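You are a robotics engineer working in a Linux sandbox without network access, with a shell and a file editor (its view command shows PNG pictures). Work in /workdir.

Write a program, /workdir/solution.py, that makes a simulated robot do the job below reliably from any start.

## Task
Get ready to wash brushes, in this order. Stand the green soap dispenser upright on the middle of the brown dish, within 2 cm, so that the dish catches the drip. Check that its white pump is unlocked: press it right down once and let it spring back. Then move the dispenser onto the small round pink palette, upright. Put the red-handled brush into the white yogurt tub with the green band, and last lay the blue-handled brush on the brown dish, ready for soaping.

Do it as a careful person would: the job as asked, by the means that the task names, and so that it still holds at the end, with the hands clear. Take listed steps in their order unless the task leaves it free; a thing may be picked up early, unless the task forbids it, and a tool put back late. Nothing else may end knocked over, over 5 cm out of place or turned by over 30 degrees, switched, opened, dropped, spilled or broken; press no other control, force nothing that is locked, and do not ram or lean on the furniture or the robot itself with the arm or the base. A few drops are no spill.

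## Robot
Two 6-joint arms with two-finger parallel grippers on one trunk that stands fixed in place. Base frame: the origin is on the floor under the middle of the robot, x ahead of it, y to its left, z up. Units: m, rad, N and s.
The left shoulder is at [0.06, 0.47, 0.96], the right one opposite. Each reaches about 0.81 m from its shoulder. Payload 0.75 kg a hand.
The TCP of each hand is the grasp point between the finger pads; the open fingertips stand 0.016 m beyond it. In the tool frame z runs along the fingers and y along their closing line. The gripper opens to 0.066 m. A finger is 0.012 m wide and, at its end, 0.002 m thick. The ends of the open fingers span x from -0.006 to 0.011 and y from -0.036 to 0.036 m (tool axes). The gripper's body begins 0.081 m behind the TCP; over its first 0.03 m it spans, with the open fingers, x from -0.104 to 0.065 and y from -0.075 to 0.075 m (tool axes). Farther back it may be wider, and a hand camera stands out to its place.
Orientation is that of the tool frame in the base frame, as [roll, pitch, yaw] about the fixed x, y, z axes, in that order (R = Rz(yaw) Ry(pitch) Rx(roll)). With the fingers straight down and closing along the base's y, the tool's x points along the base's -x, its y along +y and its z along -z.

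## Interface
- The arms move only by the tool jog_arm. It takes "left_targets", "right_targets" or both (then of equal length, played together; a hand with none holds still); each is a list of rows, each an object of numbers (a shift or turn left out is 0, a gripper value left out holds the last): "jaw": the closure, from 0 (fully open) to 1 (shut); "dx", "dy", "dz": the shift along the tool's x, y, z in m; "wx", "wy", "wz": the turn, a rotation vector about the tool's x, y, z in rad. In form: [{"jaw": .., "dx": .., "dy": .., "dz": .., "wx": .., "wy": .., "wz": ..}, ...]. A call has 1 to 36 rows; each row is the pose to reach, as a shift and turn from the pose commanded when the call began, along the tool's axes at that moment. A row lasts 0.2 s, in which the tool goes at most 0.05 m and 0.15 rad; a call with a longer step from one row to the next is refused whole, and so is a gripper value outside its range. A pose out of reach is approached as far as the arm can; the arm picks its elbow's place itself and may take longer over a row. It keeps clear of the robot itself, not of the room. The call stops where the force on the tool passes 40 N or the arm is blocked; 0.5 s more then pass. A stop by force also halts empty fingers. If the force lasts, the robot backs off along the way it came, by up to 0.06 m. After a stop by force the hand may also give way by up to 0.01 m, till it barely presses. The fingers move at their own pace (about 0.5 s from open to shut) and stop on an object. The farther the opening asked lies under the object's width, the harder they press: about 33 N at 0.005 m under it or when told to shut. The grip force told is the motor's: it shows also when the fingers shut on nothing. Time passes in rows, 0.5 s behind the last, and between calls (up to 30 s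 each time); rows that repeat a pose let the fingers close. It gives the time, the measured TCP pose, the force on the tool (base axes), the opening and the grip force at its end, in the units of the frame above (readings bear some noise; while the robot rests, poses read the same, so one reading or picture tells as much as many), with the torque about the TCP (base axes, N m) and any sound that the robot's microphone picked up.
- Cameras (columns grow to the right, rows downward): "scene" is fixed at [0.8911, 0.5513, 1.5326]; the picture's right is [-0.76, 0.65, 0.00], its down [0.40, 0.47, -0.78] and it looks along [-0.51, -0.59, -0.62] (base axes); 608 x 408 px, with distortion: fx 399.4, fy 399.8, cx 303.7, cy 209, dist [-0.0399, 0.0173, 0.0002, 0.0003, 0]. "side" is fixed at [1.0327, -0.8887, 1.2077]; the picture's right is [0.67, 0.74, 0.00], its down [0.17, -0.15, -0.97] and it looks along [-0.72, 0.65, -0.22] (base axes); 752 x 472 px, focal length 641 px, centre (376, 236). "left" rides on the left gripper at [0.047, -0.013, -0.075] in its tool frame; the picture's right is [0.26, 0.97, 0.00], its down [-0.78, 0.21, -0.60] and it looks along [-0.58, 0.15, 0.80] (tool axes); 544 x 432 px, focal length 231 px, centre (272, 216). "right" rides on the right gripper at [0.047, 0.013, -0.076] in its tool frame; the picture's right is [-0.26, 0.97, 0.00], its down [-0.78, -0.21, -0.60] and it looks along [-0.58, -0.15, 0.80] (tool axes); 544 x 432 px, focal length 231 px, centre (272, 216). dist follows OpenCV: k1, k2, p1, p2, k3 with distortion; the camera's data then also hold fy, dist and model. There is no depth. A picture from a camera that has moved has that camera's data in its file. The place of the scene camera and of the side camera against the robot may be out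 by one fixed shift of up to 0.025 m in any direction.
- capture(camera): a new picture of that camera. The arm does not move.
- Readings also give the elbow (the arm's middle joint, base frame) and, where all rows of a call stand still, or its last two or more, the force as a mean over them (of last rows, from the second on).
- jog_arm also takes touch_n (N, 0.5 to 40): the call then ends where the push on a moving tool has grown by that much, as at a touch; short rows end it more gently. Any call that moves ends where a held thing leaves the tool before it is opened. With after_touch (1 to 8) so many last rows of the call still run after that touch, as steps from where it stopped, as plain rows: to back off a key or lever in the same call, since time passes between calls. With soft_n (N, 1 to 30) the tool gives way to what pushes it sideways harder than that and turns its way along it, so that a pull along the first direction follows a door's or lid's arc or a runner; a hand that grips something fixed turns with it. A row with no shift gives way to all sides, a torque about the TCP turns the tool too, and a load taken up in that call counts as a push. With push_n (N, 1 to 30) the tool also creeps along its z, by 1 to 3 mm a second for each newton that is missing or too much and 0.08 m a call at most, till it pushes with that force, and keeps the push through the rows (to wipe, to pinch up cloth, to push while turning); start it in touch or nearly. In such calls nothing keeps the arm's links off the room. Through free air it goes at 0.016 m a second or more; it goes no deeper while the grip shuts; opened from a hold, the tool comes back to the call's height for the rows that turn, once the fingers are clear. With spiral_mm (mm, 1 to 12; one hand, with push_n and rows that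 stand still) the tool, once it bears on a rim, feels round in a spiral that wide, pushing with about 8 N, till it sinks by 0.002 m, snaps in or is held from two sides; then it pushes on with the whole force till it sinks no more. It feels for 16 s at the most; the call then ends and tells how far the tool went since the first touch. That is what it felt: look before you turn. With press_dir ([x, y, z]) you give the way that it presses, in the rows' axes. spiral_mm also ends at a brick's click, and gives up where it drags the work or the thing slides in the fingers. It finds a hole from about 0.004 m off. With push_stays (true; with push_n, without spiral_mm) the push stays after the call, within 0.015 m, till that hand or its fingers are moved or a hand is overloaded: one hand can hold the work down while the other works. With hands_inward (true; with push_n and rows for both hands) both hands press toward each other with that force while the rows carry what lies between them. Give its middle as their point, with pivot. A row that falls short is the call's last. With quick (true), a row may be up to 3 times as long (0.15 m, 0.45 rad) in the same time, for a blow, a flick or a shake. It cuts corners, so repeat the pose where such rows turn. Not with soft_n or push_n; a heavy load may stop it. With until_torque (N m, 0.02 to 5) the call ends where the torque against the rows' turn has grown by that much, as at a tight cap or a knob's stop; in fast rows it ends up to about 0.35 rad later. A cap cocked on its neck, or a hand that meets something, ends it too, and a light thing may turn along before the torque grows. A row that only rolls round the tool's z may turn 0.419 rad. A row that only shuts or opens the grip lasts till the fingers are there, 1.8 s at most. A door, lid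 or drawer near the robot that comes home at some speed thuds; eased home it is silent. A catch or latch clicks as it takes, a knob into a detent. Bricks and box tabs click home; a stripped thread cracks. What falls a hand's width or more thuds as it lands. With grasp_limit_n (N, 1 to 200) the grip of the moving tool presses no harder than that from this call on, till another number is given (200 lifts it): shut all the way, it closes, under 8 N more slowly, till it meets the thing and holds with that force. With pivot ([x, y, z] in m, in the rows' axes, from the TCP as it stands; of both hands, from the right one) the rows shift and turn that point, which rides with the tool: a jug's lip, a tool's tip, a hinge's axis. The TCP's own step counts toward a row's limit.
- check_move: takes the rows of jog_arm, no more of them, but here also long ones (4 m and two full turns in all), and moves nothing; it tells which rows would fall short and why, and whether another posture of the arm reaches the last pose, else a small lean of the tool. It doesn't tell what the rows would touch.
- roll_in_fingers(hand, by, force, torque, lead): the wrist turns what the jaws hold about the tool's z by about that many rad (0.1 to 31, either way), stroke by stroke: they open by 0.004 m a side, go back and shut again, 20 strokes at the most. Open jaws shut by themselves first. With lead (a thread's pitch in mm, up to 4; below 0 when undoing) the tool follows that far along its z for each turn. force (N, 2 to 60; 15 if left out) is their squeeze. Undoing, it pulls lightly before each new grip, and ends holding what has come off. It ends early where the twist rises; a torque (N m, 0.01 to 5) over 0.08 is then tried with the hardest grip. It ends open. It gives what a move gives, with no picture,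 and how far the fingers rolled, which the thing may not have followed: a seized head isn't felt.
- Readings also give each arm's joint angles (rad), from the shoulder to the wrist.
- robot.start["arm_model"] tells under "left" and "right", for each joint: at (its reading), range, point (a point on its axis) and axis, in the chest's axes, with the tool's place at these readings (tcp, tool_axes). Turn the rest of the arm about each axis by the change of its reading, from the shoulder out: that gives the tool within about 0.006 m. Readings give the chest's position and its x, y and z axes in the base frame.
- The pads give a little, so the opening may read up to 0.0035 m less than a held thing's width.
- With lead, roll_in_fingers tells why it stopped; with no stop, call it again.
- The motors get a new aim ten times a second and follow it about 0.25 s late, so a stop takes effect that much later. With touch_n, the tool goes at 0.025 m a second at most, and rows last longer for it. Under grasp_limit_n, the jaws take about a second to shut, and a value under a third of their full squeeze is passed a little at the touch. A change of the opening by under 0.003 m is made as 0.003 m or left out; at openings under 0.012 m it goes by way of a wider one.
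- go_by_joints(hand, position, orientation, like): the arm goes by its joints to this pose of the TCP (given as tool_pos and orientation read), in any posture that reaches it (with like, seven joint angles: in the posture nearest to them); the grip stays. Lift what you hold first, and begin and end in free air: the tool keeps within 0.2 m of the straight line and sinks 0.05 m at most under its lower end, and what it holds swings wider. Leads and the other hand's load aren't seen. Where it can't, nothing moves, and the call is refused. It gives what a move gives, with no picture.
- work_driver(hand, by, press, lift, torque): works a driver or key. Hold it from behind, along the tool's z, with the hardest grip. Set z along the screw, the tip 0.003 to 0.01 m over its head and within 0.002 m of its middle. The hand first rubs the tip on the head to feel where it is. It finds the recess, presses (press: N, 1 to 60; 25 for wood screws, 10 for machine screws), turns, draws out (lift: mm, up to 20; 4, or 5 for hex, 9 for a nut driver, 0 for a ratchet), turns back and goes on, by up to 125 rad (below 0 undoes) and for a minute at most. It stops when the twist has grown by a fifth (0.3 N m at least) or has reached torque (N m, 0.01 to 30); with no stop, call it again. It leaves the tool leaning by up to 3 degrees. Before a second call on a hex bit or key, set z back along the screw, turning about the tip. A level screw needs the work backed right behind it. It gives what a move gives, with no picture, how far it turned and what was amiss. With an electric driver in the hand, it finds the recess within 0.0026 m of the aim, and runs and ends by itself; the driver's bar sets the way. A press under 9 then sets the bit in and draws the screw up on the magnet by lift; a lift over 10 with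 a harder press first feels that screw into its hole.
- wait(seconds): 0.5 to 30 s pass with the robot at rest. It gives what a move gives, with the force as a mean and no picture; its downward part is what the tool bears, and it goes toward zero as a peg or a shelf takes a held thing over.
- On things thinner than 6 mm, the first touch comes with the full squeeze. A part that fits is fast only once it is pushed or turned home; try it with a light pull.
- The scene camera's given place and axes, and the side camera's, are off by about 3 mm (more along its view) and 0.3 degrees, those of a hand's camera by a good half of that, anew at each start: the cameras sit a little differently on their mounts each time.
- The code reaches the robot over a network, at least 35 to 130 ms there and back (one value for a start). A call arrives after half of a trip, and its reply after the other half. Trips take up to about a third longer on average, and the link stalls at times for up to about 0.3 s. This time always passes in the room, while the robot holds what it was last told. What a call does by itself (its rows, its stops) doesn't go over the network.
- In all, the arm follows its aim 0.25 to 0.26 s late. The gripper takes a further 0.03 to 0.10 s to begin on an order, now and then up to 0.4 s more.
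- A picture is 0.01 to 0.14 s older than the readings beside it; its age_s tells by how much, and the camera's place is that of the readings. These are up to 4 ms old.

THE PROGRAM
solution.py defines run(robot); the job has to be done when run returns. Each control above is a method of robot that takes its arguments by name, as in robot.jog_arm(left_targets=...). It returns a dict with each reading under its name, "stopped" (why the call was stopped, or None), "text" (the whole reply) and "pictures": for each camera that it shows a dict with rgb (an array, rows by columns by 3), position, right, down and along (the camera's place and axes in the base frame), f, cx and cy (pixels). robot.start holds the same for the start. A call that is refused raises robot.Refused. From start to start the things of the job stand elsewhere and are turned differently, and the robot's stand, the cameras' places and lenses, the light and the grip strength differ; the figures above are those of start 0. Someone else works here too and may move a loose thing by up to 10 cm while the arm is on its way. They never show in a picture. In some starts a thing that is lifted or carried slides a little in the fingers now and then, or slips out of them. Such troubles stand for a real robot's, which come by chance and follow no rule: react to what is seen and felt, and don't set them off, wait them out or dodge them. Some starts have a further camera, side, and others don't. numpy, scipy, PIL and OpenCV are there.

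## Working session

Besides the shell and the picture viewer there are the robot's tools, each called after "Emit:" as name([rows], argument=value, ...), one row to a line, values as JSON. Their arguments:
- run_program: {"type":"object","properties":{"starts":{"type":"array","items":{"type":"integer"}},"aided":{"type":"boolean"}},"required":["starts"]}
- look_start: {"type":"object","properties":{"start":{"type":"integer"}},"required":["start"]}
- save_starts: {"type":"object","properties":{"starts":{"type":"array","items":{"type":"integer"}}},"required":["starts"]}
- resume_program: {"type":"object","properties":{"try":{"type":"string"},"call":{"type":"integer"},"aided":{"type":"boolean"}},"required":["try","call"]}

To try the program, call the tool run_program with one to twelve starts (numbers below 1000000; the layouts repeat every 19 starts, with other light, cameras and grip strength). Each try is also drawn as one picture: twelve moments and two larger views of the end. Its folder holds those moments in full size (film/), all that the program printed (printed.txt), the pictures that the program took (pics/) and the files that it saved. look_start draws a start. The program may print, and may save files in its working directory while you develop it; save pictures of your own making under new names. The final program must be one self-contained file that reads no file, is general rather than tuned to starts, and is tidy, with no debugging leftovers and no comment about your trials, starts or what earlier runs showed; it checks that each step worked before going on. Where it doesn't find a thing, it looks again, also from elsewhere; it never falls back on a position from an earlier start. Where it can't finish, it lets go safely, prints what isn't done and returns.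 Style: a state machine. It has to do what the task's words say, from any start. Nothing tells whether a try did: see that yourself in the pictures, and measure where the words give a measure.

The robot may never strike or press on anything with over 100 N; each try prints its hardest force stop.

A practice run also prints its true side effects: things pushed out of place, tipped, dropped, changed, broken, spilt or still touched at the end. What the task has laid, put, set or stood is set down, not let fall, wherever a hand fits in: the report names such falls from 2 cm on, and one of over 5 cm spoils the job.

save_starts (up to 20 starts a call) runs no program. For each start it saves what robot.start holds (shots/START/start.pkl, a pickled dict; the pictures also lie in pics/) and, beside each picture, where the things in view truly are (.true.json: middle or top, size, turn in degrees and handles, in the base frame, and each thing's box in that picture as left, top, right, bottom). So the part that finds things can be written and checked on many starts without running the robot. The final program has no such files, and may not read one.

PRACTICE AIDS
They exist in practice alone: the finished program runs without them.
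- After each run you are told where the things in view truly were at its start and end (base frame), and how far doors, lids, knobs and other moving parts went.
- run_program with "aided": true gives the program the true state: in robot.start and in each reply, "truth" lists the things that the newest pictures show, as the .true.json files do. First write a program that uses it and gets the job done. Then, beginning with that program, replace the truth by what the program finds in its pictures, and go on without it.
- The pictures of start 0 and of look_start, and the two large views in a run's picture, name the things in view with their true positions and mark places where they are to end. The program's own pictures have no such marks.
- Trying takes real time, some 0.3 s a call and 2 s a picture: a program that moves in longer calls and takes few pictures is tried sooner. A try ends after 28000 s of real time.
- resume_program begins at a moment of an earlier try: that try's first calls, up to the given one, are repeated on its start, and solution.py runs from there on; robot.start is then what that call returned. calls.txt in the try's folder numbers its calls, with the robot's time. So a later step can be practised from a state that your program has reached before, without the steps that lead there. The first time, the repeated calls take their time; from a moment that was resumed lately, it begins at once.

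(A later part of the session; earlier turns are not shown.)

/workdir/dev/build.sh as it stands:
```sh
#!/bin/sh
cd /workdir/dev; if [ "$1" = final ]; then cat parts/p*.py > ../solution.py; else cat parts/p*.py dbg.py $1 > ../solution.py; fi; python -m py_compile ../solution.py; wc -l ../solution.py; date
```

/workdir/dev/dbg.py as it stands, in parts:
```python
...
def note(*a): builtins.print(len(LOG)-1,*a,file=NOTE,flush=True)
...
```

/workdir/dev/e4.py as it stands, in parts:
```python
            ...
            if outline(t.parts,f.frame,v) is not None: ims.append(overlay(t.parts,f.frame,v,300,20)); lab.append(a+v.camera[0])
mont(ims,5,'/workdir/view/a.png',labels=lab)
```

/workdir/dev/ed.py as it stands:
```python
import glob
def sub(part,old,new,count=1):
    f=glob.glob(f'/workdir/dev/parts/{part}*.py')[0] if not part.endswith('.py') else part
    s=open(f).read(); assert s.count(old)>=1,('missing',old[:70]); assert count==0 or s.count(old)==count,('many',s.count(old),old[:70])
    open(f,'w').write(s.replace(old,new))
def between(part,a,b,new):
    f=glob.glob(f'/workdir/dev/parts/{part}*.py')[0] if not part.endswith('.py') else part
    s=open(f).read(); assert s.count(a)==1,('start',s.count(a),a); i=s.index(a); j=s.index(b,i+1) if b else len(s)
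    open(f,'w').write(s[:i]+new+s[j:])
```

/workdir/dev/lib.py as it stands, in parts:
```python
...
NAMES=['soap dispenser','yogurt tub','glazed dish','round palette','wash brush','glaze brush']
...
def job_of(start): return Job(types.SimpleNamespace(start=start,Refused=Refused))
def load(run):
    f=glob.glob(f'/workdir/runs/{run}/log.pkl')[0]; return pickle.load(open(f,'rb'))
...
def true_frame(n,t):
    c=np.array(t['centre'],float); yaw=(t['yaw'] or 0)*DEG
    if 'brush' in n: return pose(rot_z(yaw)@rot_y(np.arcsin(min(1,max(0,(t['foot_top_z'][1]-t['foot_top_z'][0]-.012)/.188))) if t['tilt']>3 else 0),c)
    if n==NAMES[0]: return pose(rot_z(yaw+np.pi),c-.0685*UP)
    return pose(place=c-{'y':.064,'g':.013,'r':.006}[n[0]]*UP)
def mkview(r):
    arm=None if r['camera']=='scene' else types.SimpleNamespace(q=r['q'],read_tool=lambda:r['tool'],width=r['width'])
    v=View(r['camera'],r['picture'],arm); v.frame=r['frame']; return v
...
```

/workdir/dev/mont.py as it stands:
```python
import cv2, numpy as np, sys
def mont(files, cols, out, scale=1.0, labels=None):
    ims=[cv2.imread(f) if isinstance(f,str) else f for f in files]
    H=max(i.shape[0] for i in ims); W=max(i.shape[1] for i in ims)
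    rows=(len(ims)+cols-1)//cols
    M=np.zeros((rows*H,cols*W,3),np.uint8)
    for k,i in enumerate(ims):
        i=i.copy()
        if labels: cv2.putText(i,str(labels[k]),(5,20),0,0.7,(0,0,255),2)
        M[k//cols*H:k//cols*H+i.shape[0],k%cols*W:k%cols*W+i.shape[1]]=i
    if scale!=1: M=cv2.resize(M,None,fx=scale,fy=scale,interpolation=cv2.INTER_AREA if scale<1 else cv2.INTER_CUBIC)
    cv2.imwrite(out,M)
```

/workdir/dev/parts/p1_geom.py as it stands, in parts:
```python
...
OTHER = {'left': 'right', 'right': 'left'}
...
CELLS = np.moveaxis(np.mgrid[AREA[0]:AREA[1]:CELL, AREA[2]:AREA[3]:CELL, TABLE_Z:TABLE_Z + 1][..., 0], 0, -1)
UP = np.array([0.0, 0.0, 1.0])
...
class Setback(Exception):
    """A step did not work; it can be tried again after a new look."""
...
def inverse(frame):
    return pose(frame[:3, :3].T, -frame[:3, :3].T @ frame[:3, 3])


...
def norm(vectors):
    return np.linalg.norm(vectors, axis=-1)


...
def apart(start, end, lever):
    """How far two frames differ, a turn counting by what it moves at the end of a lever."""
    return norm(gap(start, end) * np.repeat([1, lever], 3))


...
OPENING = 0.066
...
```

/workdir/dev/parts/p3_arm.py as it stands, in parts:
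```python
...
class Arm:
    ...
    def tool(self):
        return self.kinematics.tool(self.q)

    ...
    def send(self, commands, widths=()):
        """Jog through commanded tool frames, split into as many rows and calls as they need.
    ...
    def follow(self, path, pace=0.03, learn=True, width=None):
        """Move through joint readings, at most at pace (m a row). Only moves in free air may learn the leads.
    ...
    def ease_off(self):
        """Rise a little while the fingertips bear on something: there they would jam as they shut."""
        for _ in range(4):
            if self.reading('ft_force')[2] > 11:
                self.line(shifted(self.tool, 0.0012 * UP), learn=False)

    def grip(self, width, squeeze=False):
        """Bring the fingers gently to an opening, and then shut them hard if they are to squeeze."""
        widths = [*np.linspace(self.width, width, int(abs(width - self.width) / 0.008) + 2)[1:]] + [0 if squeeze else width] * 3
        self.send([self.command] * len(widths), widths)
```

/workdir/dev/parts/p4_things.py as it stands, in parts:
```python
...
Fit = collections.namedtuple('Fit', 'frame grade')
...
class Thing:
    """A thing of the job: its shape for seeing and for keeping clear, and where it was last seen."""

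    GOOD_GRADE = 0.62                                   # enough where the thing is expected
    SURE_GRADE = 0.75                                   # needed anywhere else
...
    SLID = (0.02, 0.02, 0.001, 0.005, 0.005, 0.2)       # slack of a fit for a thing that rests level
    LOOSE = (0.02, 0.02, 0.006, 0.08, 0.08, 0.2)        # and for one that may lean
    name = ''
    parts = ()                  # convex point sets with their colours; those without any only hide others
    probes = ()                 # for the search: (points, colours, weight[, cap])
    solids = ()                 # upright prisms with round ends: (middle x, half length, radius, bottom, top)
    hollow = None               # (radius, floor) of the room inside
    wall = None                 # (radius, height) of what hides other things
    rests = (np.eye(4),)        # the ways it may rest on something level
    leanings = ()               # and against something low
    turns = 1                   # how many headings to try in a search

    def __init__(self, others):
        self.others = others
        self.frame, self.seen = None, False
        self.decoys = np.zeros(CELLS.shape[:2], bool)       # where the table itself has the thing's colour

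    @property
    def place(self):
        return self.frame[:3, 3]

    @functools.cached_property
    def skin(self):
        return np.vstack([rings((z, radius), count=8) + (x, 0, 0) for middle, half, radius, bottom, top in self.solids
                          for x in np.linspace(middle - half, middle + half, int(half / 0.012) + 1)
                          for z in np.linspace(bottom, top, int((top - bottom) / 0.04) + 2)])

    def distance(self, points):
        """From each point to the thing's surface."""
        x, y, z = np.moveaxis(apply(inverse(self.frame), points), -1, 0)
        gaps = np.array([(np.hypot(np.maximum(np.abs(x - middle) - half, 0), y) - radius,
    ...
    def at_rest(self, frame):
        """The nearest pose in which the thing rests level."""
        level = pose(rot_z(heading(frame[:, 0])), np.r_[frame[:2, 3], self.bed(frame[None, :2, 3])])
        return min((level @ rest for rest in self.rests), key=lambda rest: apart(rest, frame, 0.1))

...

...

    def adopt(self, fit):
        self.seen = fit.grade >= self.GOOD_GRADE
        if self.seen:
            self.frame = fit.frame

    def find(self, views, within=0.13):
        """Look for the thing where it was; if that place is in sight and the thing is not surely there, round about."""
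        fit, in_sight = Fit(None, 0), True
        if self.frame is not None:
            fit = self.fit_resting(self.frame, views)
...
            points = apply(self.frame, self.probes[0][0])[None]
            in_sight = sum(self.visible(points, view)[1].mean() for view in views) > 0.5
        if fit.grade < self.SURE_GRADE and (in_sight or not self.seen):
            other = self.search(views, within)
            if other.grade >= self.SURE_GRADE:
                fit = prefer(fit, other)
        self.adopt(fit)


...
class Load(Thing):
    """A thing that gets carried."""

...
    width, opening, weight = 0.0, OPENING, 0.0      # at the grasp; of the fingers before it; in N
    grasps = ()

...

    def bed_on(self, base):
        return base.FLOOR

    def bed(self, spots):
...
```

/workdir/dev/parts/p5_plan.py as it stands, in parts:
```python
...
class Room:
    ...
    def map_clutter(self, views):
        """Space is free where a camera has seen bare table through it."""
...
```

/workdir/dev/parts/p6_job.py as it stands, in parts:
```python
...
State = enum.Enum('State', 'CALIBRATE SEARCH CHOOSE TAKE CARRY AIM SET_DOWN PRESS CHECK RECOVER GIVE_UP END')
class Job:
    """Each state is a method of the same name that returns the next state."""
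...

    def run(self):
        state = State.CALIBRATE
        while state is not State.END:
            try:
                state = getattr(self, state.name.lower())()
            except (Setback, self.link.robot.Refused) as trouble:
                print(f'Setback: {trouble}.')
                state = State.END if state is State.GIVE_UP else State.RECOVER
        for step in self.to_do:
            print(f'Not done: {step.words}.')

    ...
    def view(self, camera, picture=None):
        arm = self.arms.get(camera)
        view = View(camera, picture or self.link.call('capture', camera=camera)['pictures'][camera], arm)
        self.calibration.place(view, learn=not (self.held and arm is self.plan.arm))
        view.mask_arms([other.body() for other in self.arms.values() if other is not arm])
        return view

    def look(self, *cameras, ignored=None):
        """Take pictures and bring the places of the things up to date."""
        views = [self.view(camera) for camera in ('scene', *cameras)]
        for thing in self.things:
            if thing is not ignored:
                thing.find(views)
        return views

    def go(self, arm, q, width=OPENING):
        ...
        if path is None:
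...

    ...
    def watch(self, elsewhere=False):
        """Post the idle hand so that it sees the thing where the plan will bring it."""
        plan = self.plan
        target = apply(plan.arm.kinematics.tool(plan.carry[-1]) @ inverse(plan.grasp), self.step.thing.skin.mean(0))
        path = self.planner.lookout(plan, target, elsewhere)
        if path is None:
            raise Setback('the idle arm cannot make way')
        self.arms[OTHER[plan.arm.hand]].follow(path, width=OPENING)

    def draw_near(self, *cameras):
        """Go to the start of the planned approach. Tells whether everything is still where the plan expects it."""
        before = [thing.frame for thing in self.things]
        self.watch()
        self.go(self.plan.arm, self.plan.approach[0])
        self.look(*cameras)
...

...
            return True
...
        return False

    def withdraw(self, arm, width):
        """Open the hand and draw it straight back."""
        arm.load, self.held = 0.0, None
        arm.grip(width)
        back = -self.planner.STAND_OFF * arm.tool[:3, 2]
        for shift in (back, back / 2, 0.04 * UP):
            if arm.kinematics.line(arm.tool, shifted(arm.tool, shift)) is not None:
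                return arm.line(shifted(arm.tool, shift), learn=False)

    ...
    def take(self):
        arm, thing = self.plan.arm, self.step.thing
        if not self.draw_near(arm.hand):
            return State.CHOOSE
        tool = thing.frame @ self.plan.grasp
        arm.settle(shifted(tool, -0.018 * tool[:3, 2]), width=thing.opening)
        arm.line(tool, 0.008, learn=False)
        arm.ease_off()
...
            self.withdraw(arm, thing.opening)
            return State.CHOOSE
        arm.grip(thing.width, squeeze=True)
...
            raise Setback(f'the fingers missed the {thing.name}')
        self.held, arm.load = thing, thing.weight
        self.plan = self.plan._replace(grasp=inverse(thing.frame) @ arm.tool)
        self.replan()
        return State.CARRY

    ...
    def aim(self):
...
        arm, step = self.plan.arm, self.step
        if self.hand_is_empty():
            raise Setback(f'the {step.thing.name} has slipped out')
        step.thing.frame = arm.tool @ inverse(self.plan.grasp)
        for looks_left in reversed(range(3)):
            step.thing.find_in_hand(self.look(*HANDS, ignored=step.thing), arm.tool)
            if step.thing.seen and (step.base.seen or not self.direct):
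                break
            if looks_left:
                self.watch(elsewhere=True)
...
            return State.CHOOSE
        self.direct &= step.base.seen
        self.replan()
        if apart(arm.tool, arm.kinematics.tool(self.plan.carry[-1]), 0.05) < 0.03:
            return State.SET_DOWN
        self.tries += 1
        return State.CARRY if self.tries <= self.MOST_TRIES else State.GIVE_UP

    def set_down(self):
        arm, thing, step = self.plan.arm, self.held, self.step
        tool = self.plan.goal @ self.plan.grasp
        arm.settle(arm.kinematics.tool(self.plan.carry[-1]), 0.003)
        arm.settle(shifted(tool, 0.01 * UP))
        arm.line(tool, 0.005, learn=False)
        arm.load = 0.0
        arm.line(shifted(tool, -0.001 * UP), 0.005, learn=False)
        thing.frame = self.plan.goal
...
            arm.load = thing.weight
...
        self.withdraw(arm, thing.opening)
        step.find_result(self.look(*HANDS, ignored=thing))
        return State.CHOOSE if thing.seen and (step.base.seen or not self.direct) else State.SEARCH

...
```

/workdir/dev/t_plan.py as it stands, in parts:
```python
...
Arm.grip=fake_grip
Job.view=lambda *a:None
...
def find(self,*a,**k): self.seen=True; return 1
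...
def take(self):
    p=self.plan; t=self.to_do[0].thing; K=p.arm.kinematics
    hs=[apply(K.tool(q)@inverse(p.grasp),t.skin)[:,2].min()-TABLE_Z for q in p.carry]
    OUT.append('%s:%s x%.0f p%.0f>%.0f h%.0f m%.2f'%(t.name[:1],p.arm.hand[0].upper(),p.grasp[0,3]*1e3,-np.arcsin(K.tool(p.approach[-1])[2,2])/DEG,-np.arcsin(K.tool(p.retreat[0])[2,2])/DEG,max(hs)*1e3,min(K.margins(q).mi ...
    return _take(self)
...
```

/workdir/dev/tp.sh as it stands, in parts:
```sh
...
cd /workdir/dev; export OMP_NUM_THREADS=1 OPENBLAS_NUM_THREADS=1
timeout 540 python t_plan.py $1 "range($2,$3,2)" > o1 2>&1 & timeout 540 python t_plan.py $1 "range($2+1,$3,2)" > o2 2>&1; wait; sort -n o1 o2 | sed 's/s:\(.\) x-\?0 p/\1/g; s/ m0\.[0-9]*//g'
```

View /workdir/runs/011_start14/film.png

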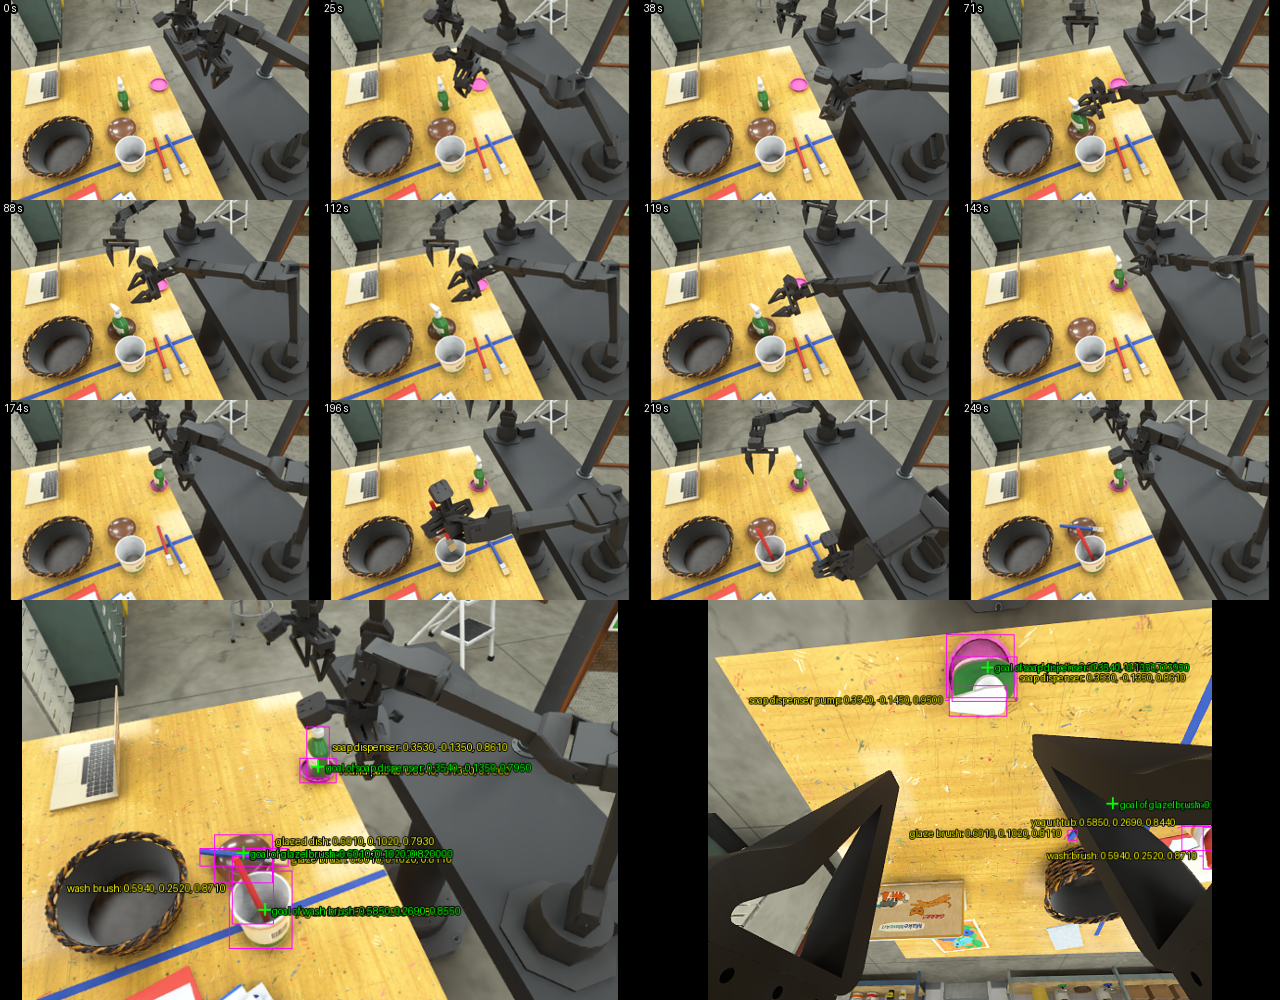

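```bash
cd /workdir/dev; cat > x.py <<'EOF'
from ed import *
between('p6','''    def draw_near(self''','''    def withdraw(''','''    def all_in_place(self, *cameras):
        """Look again. Tells whether everything is still where the plan expects it."""
        before = [thing.frame for thing in self.things]
        self.look(*cameras, ignored=self.held)
        return all(apart(frame, thing.frame, 0.04 * isinstance(thing, Load)) < 0.015 for frame, thing in zip(before, self.things))

    def draw_near(self, *cameras):
        """Go to the start of the planned approach. Tells whether the plan still stands."""
        self.watch()
        self.go(self.plan.arm, self.plan.approach[0])
        unchanged = self.all_in_place(*cameras)
        if not self.step.thing.seen:
            raise Setback(f'the {self.step.thing.name} is not in sight')
        return unchanged

''')
sub('p6','self.to_do[0]','self.step',0)
sub('p6','''    def run(self):
''','''    @property
    def step(self):
        return self.to_do[0]

    def run(self):
''')
sub('p6','''        arm.ease_off()
''','''        arm.ease_off()
        expected = thing.frame
        thing.find([self.view(camera) for camera in ('scene', arm.hand)])
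        if apart(expected, thing.frame, 0.04) > 0.015:
            self.withdraw(arm, thing.opening)
            return State.CHOOSE
        thing.frame = expected
''')
sub('p6','''        thing.frame = self.plan.goal
        self.withdraw(arm, thing.opening)
''','''        thing.frame, expected = self.plan.goal, step.base.place
        step.base.find([self.view(camera) for camera in ('scene', OTHER[arm.hand])])
        if norm(step.base.place - expected) > 0.015:
            arm.load = thing.weight
            raise Setback(f'the {step.base.name} has moved')
        self.withdraw(arm, thing.opening)
''')
between('p6','''    def all_in_place(''','''    def withdraw(''','''    def draw_near(self, *cameras):
        """Go to the start of the planned approach. Tells whether everything is still where the plan expects it."""
        before = [thing.frame for thing in self.things]
        self.watch()
        self.go(self.plan.arm, self.plan.approach[0])
        self.look(*cameras)
        if not self.step.thing.seen:
            raise Setback(f'the {self.step.thing.name} is not in sight')
        return not any(thing.has_left(frame) for thing, frame in zip(self.things, before))

    def has_moved(self, thing, camera):
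        """Take a last look at a thing before the fingers shut or open."""
        expected = thing.frame
        thing.find([self.view('scene'), self.view(camera)])
        if thing.has_left(expected):
            return True
        thing.frame = expected
        return False

''')
between('p6','''        expected = thing.frame
        thing.find([self.view(camera) for''','''        arm.grip(thing.width''','''        if self.has_moved(thing, arm.hand):
            self.withdraw(arm, thing.opening)
            return State.CHOOSE
''')
between('p6','''        thing.frame, expected = self.plan.goal''','''            arm.load = thing.weight
            raise''','''        thing.frame = self.plan.goal
        if self.direct and self.has_moved(step.base, OTHER[arm.hand]):
''')
sub('p6','''        self.direct &= step.base.seen
''','''        if step.thing.seen and not step.thing.fills(arm.width) and not step.thing.has_left(step.thing.at_rest(step.thing.frame), 0.005):
            self.withdraw(arm, step.thing.opening)
            return State.CHOOSE
        self.direct &= step.base.seen
''')
sub('p6','''        """See how the thing sits in the hand and where its goal is now."""''','''        """See how the thing sits in the hand and where its goal is now. What has slid down to rest is taken anew."""''')
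sub('p6','if not -0.006 < arm.width - thing.width < 0.004:','if not thing.fills(arm.width):')
sub('p4','''    def bed_on(self, base):
        return base.FLOOR
''','''    def fills(self, opening):
        """Whether fingers that stop at this opening hold the thing where they should."""
        return -0.006 < opening - self.width < 0.004

    def bed_on(self, base):
        return base.FLOOR
''')
sub('p4','''    def adopt(self, fit):''','''    def has_left(self, frame, tolerance=0.015):
        return apart(frame, self.frame, 0.04 if self.turns > 1 else 0) > tolerance

    def adopt(self, fit):''')
sub('p4','''            if fit.grade < self.SURE_GRADE and apart(fit.frame, self.frame, 0.05) > 0.012:
                fit = Fit(None, 0)
''','''            if self.has_left(fit.frame):
                fit = fit if fit.grade >= self.SURE_GRADE else Fit(None, 0)
            elif fit.grade < self.SHARP_GRADE:
                fit = Fit(self.frame, fit.grade)
''')
sub('p4','''    SLID = (''','''    SHARP_GRADE = 0.9                                   # needed to correct a known place by a little
    SLID = (''')
sub('p4','''    width, opening, weight = 0.0, OPENING, 0.0 ''','''    SHARP_GRADE = Thing.GOOD_GRADE
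    width, opening, weight = 0.0, OPENING, 0.0 ''')
sub('t_plan.py',"Job.view=lambda *a:None","Job.view=lambda *a:None\nimport warnings; warnings.simplefilter('ignore')")
EOF
python x.py; cat > drop.py <<'EOF'

# test: let things go part way through a carry
_rng=None; DROPPED={}
def _carry(self):
    global _rng
    _rng=_rng or np.random.default_rng(int(abs(self.link.robot.start['left_tool_pos'][0])*1e5))
    note('STATE CARRY')
    key=self.step.words; arm=self.plan.arm
    if self.direct and DROPPED.get(key,0)<WHAT.get(self.held.name[:3],0):
        DROPPED[key]=DROPPED.get(key,0)+1
        P=self.plan.carry; d=np.array([norm((arm.kinematics.tool(q)@inverse(self.plan.grasp))[:2,3]-self.step.base.place[:2]) for q in P])
        want=_rng.uniform(*RANGE[self.held.name[:3]]); k=max(2,np.abs(d-want).argmin())
        arm.follow(P[:k+1],.02); arm.load=0; arm.send([arm.command]*3,[OPENING]); self._empty=True
        raise Setback('TEST drop at %.3f'%d[k])
    arm.follow(self.plan.carry,.02); return State.AIM
Job.carry=_carry
_he=Job.hand_is_empty
def _empty(self):
    e=getattr(self,'_empty',False); self._empty=False
    return e or _he(self)
Job.hand_is_empty=_empty
WHAT={'soa':1,'red':1,'blu':1}; RANGE={'soa':(.045,.085),'red':(.05,.13),'blu':(.04,.11)}
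EOF
./build.sh drop.py; timeout 200 python t_plan.py 0 "[0,7]"
```

```text
1806 ../solution.py
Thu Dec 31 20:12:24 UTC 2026
0 21s s:R x0 p20>20 h47 m0.40 | P:R p20 | s:R x0 p20>20 h47 m0.36 | r:L x28 p78>78 h31 m0.63 | r:L x-84 p78>15 h150 m0.42 | b:L x28 p78>78 h13 m0.43 | b:R x35 p56>56 h49 m0.24
7 6s s:R x0 p20>20 h47 m0.19 | P:L p30 | s:R x0 p10>10 h47 m0.31 | r:L x-70 p90>27 h150 m0.45 | b:L x-93 p66>66 h52 m0.51
```

Emit:
run_program(starts=[15,16,17,18], aided=true)

```text
start 15: the program ran to its end; ended at 106 s after 73 calls; force stops 0; side effects: hand soap tipped; hand soap was dropped, not set down; soap dispenser was let fall 8 cm into its place; picture: runs/012_start15/film.png
truly, at the start (base frame, m): soap dispenser middle [0.663, -0.175, 0.848], turned 90.0 degrees; glazed dish middle [0.412, -0.021, 0.793], turned -174.0 degrees; soap dispenser pump middle [0.663, -0.185, 0.938], slid to -0.0 (shut 0.0, open 0.013); round palette middle [0.454, -0.196, 0.786], turned 138.0 degrees; wash brush middle [0.407, 0.165, 0.786], turned 95.0 degrees; yogurt tub middle [0.651, 0.063, 0.844], turned 177.0 degrees; glaze brush middle [0.336, 0.185, 0.786], turned 101.0 degrees
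truly, at the end (base frame, m): soap dispenser middle [0.57, -0.075, 0.804], turned 71.0 degrees; glazed dish middle [0.412, -0.02, 0.793], turned -175.0 degrees; soap dispenser pump middle [0.652, -0.113, 0.803], slid to -0.0 (shut 0.0, open 0.013); round palette middle [0.454, -0.196, 0.786], turned 138.0 degrees; wash brush middle [0.407, 0.165, 0.786], turned 95.0 degrees; yogurt tub middle [0.651, 0.063, 0.844], turned 177.0 degrees; glaze brush middle [0.336, 0.185, 0.786], turned 101.0 degrees; string spool middle [0.36, 0.45, 0.818], turned 90.0 degrees; twine offcut middle [0.46, 0.454, 0.782]
truly, parts that move: soap dispenser pump slides from 0 (shut) to 13 (open) mm: -0 at the start, -0 to -0 on the way, -0 at the end; stickered laptop lid turns from 0 (shut) to 135 (open) degrees: 107 at the start, 107 to 107 on the way, 107 at the end
29 Setback: TEST drop at 0.059.
36 Setback: no way was found to move the soap dispenser.
41 Setback: no way was found to move the soap dispenser.
46 Setback: no way was found to move the soap dispenser.
51 Setback: no way was found to move the soap dispenser.
56 Setback: no way was found to move the soap dispenser.
61 Setback: no way was found to move the soap dispenser.
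66 Setback: no way was found to move the soap dispenser.
73 Not done: stand the dispenser on the dish.
73 Not done: press the pump and let it spring back.
73 Not done: stand the dispenser on the palette.
73 Not done: put the red brush into the tub.
73 Not done: lay the blue brush on the dish.

start 16: the program ran to its end; ended at 111 s after 72 calls; force stops 0; side effects: hand soap tipped; hand soap was dropped, not set down; soap dispenser was let fall 7 cm into its place; picture: runs/012_start16/film.png
truly, at the start (base frame, m): soap dispenser middle [0.648, -0.228, 0.848], turned 90.0 degrees; glazed dish middle [0.427, -0.005, 0.793], turned 144.0 degrees; soap dispenser pump middle [0.648, -0.238, 0.938], slid to -0.0 (shut 0.0, open 0.013); round palette middle [0.422, -0.191, 0.786], turned -22.0 degrees; wash brush middle [0.463, 0.242, 0.786], turned -102.0 degrees; yogurt tub middle [0.574, 0.206, 0.844], turned 80.0 degrees; glaze brush middle [0.388, 0.212, 0.786], turned 91.0 degrees; string spool middle [0.36, 0.45, 0.818], turned 90.0 degrees
truly, at the end (base frame, m): soap dispenser middle [0.591, -0.11, 0.804], turned 50.0 degrees; glazed dish middle [0.426, -0.006, 0.793], turned 146.0 degrees; soap dispenser pump middle [0.653, -0.175, 0.803], slid to -0.0 (shut 0.0, open 0.013); round palette middle [0.422, -0.191, 0.786], turned -22.0 degrees; wash brush middle [0.463, 0.242, 0.786], turned -102.0 degrees; yogurt tub middle [0.574, 0.206, 0.844], turned 80.0 degrees; glaze brush middle [0.388, 0.212, 0.786], turned 91.0 degrees; string spool middle [0.36, 0.45, 0.818], turned 90.0 degrees; twine offcut middle [0.46, 0.454, 0.782]
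truly, parts that move: soap dispenser pump slides from 0 (shut) to 13 (open) mm: -0 at the start, -0 to -0 on the way, -0 at the end; stickered laptop lid turns from 0 (shut) to 135 (open) degrees: 107 at the start, 107 to 107 on the way, 107 at the end
28 Setback: TEST drop at 0.059.
35 Setback: no way was found to move the soap dispenser.
40 Setback: no way was found to move the soap dispenser.
45 Setback: no way was found to move the soap dispenser.
50 Setback: no way was found to move the soap dispenser.
55 Setback: no way was found to move the soap dispenser.
60 Setback: no way was found to move the soap dispenser.
65 Setback: no way was found to move the soap dispenser.
72 Not done: stand the dispenser on the dish.
72 Not done: press the pump and let it spring back.
72 Not done: stand the dispenser on the palette.
72 Not done: put the red brush into the tub.
72 Not done: lay the blue brush on the dish.

start 17: the program ran to its end; ended at 65 s after 50 calls; force stops 0; side effects: none; picture: runs/012_start17/film.png
truly, at the start (base frame, m): soap dispenser middle [0.549, -0.282, 0.848], turned 90.0 degrees; glazed dish middle [0.567, -0.013, 0.793], turned -140.0 degrees; soap dispenser pump middle [0.549, -0.292, 0.938], slid to -0.0 (shut 0.0, open 0.013); round palette middle [0.386, -0.275, 0.786], turned 116.0 degrees; wash brush middle [0.479, 0.274, 0.786], turned 69.0 degrees; yogurt tub middle [0.624, 0.198, 0.844], turned -118.0 degrees; glaze brush middle [0.335, 0.137, 0.786], turned -78.0 degrees
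truly, at the end (base frame, m): soap dispenser middle [0.549, -0.282, 0.848], turned 90.0 degrees; glazed dish middle [0.567, -0.013, 0.793], turned -140.0 degrees; soap dispenser pump middle [0.549, -0.292, 0.938], slid to -0.0 (shut 0.0, open 0.013); round palette middle [0.386, -0.275, 0.786], turned 116.0 degrees; wash brush middle [0.479, 0.274, 0.786], turned 69.0 degrees; yogurt tub middle [0.624, 0.198, 0.844], turned -118.0 degrees; glaze brush middle [0.335, 0.137, 0.786], turned -78.0 degrees; string spool middle [0.36, 0.45, 0.818], turned 90.0 degrees; twine offcut middle [0.46, 0.454, 0.782]
truly, parts that move: soap dispenser pump slides from 0 (shut) to 13 (open) mm: -0 at the start, -0 to -0 on the way, -0 at the end; stickered laptop lid turns from 0 (shut) to 135 (open) degrees: 107 at the start, 107 to 107 on the way, 107 at the end
17 Setback: no way was found to move the soap dispenser.
21 Setback: no way was found to move the soap dispenser.
25 Setback: no way was found to move the soap dispenser.
29 Setback: no way was found to move the soap dispenser.
33 Setback: no way was found to move the soap dispenser.
37 Setback: no way was found to move the soap dispenser.
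41 Setback: no way was found to move the soap dispenser.
45 Setback: no way was found to move the soap dispenser.
50 Setback: the right arm has no free way.
50 Not done: stand the dispenser on the dish.
50 Not done: press the pump and let it spring back.
50 Not done: stand the dispenser on the palette.
50 Not done: put the red brush into the tub.
50 Not done: lay the blue brush on the dish.

start 18: the program ran to its end; ended at 103 s after 72 calls; force stops 0; side effects: hand soap tipped; picture: runs/012_start18/film.png
truly, at the start (base frame, m): soap dispenser middle [0.664, -0.161, 0.848], turned 90.0 degrees; glazed dish middle [0.537, -0.031, 0.793], turned 175.0 degrees; soap dispenser pump middle [0.664, -0.171, 0.938], slid to -0.0 (shut 0.0, open 0.013); round palette middle [0.355, -0.094, 0.786], turned -68.0 degrees; wash brush middle [0.498, 0.258, 0.786], turned -90.0 degrees; yogurt tub middle [0.633, 0.161, 0.844], turned 0.0 degrees; glaze brush middle [0.44, 0.216, 0.786], turned -93.0 degrees; string spool middle [0.36, 0.45, 0.818], turned 90.0 degrees; twine offcut middle [0.46, 0.454, 0.782]
truly, at the end (base frame, m): soap dispenser middle [0.695, -0.114, 0.804], turned 46.0 degrees; glazed dish middle [0.537, -0.031, 0.793], turned 175.0 degrees; soap dispenser pump middle [0.752, -0.183, 0.803], slid to -0.0 (shut 0.0, open 0.013); round palette middle [0.355, -0.094, 0.786], turned -68.0 degrees; wash brush middle [0.498, 0.258, 0.786], turned -90.0 degrees; yogurt tub middle [0.633, 0.161, 0.844], turned 0.0 degrees; glaze brush middle [0.44, 0.216, 0.786], turned -93.0 degrees; string spool middle [0.36, 0.45, 0.818], turned 90.0 degrees; twine offcut middle [0.46, 0.454, 0.782]
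truly, parts that move: soap dispenser pump slides from 0 (shut) to 13 (open) mm: -0 at the start, -0 to -0 on the way, -0 at the end; stickered laptop lid turns from 0 (shut) to 135 (open) degrees: 107 at the start, 107 to 107 on the way, 107 at the end
28 Setback: TEST drop at 0.055.
35 Setback: no way was found to move the soap dispenser.
40 Setback: no way was found to move the soap dispenser.
45 Setback: no way was found to move the soap dispenser.
50 Setback: no way was found to move the soap dispenser.
55 Setback: no way was found to move the soap dispenser.
60 Setback: no way was found to move the soap dispenser.
65 Setback: no way was found to move the soap dispenser.
72 Not done: stand the dispenser on the dish.
72 Not done: press the pump and let it spring back.
72 Not done: stand the dispenser on the palette.
72 Not done: put the red brush into the tub.
72 Not done: lay the blue brush on the dish.
```

```bash
cd /workdir/dev; export OMP_NUM_THREADS=1 OPENBLAS_NUM_THREADS=1; grep -E "^17 .*find" ../runs/012_start17/notes.txt | cut -c1-130; sed -i "s/l\['state'\]\[:2\]}\" for l in looks),flush/l['state'][:2]}\" for l in looks[:0]),flush/" mkset.py
timeout 500 python mkset.py 012 010 > o1 2>&1 & timeout 500 python mkset.py 011 > o2 2>&1; wait
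cat > cl.py <<'EOF'
exec(open('lib.py').read())
ims=[];lab=[]
for f in sorted(glob.glob(f'data/{sys.argv[1]}.pkl')):
    D=pickle.load(open(f,'rb')); J=job_of(D['start']); V=[mkview(r) for l in D['looks'][:4] for r in l['views']]
    for t,n in zip(J.things,NAMES): t.frame=true_frame(n,D['looks'][3]['truth'][n])
    if len(sys.argv)>2 and V[-1].camera=='scene': V=V[1:]
    J.room.map_clutter(V); h=(J.room.clutter_gap<-.012).sum(-1)
    im=cv2.applyColorMap((h*10).astype(np.uint8),cv2.COLORMAP_JET); im[h==0]=200; im[~J.room.table]=60
    for t in J.things: im[t.distance(CELLS+.005*UP)<.002]=(255,0,255)
    ims.append(cv2.resize(im[::-1,::-1],None,fx=2.3,fy=2.3,interpolation=cv2.INTER_NEAREST)); lab.append(f[5:-4].replace('_start','s'))
mont(ims,5,'/workdir/view/a.png',labels=lab)
EOF
python cl.py '*' 1
```

```text
17   find soap dispenser 1.02  (553.6 -281.0 848.5) yaw -90 tilt 0.0 err (4.6 1.0 0.5) tyaw 90.0 ttilt 0
17   find yogurt tub 0.96  (629.1 198.8 844.0) yaw 3 tilt 0.0 err (5.1 0.8 0.0) tyaw -118.0 ttilt 0
17   find brown dish 1.11  (572.1 -11.2 793.0) yaw -1 tilt 0.0 err (5.1 1.8 0.0) tyaw -140.0 ttilt 0
17   find pink palette 1.15  (390.2 -273.8 786.0) yaw -1 tilt 0.0 err (4.2 1.2 0.0) tyaw 116.0 ttilt 0
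17   find red brush 1.09  (483.6 275.7 786.0) yaw 69 tilt 0.0 err (4.6 1.7 0.0) tyaw 69.0 ttilt 0
17   find blue brush 1.08  (339.5 137.3 786.0) yaw -78 tilt 0.0 err (4.5 0.3 0.0) tyaw -78.0 ttilt 0
```

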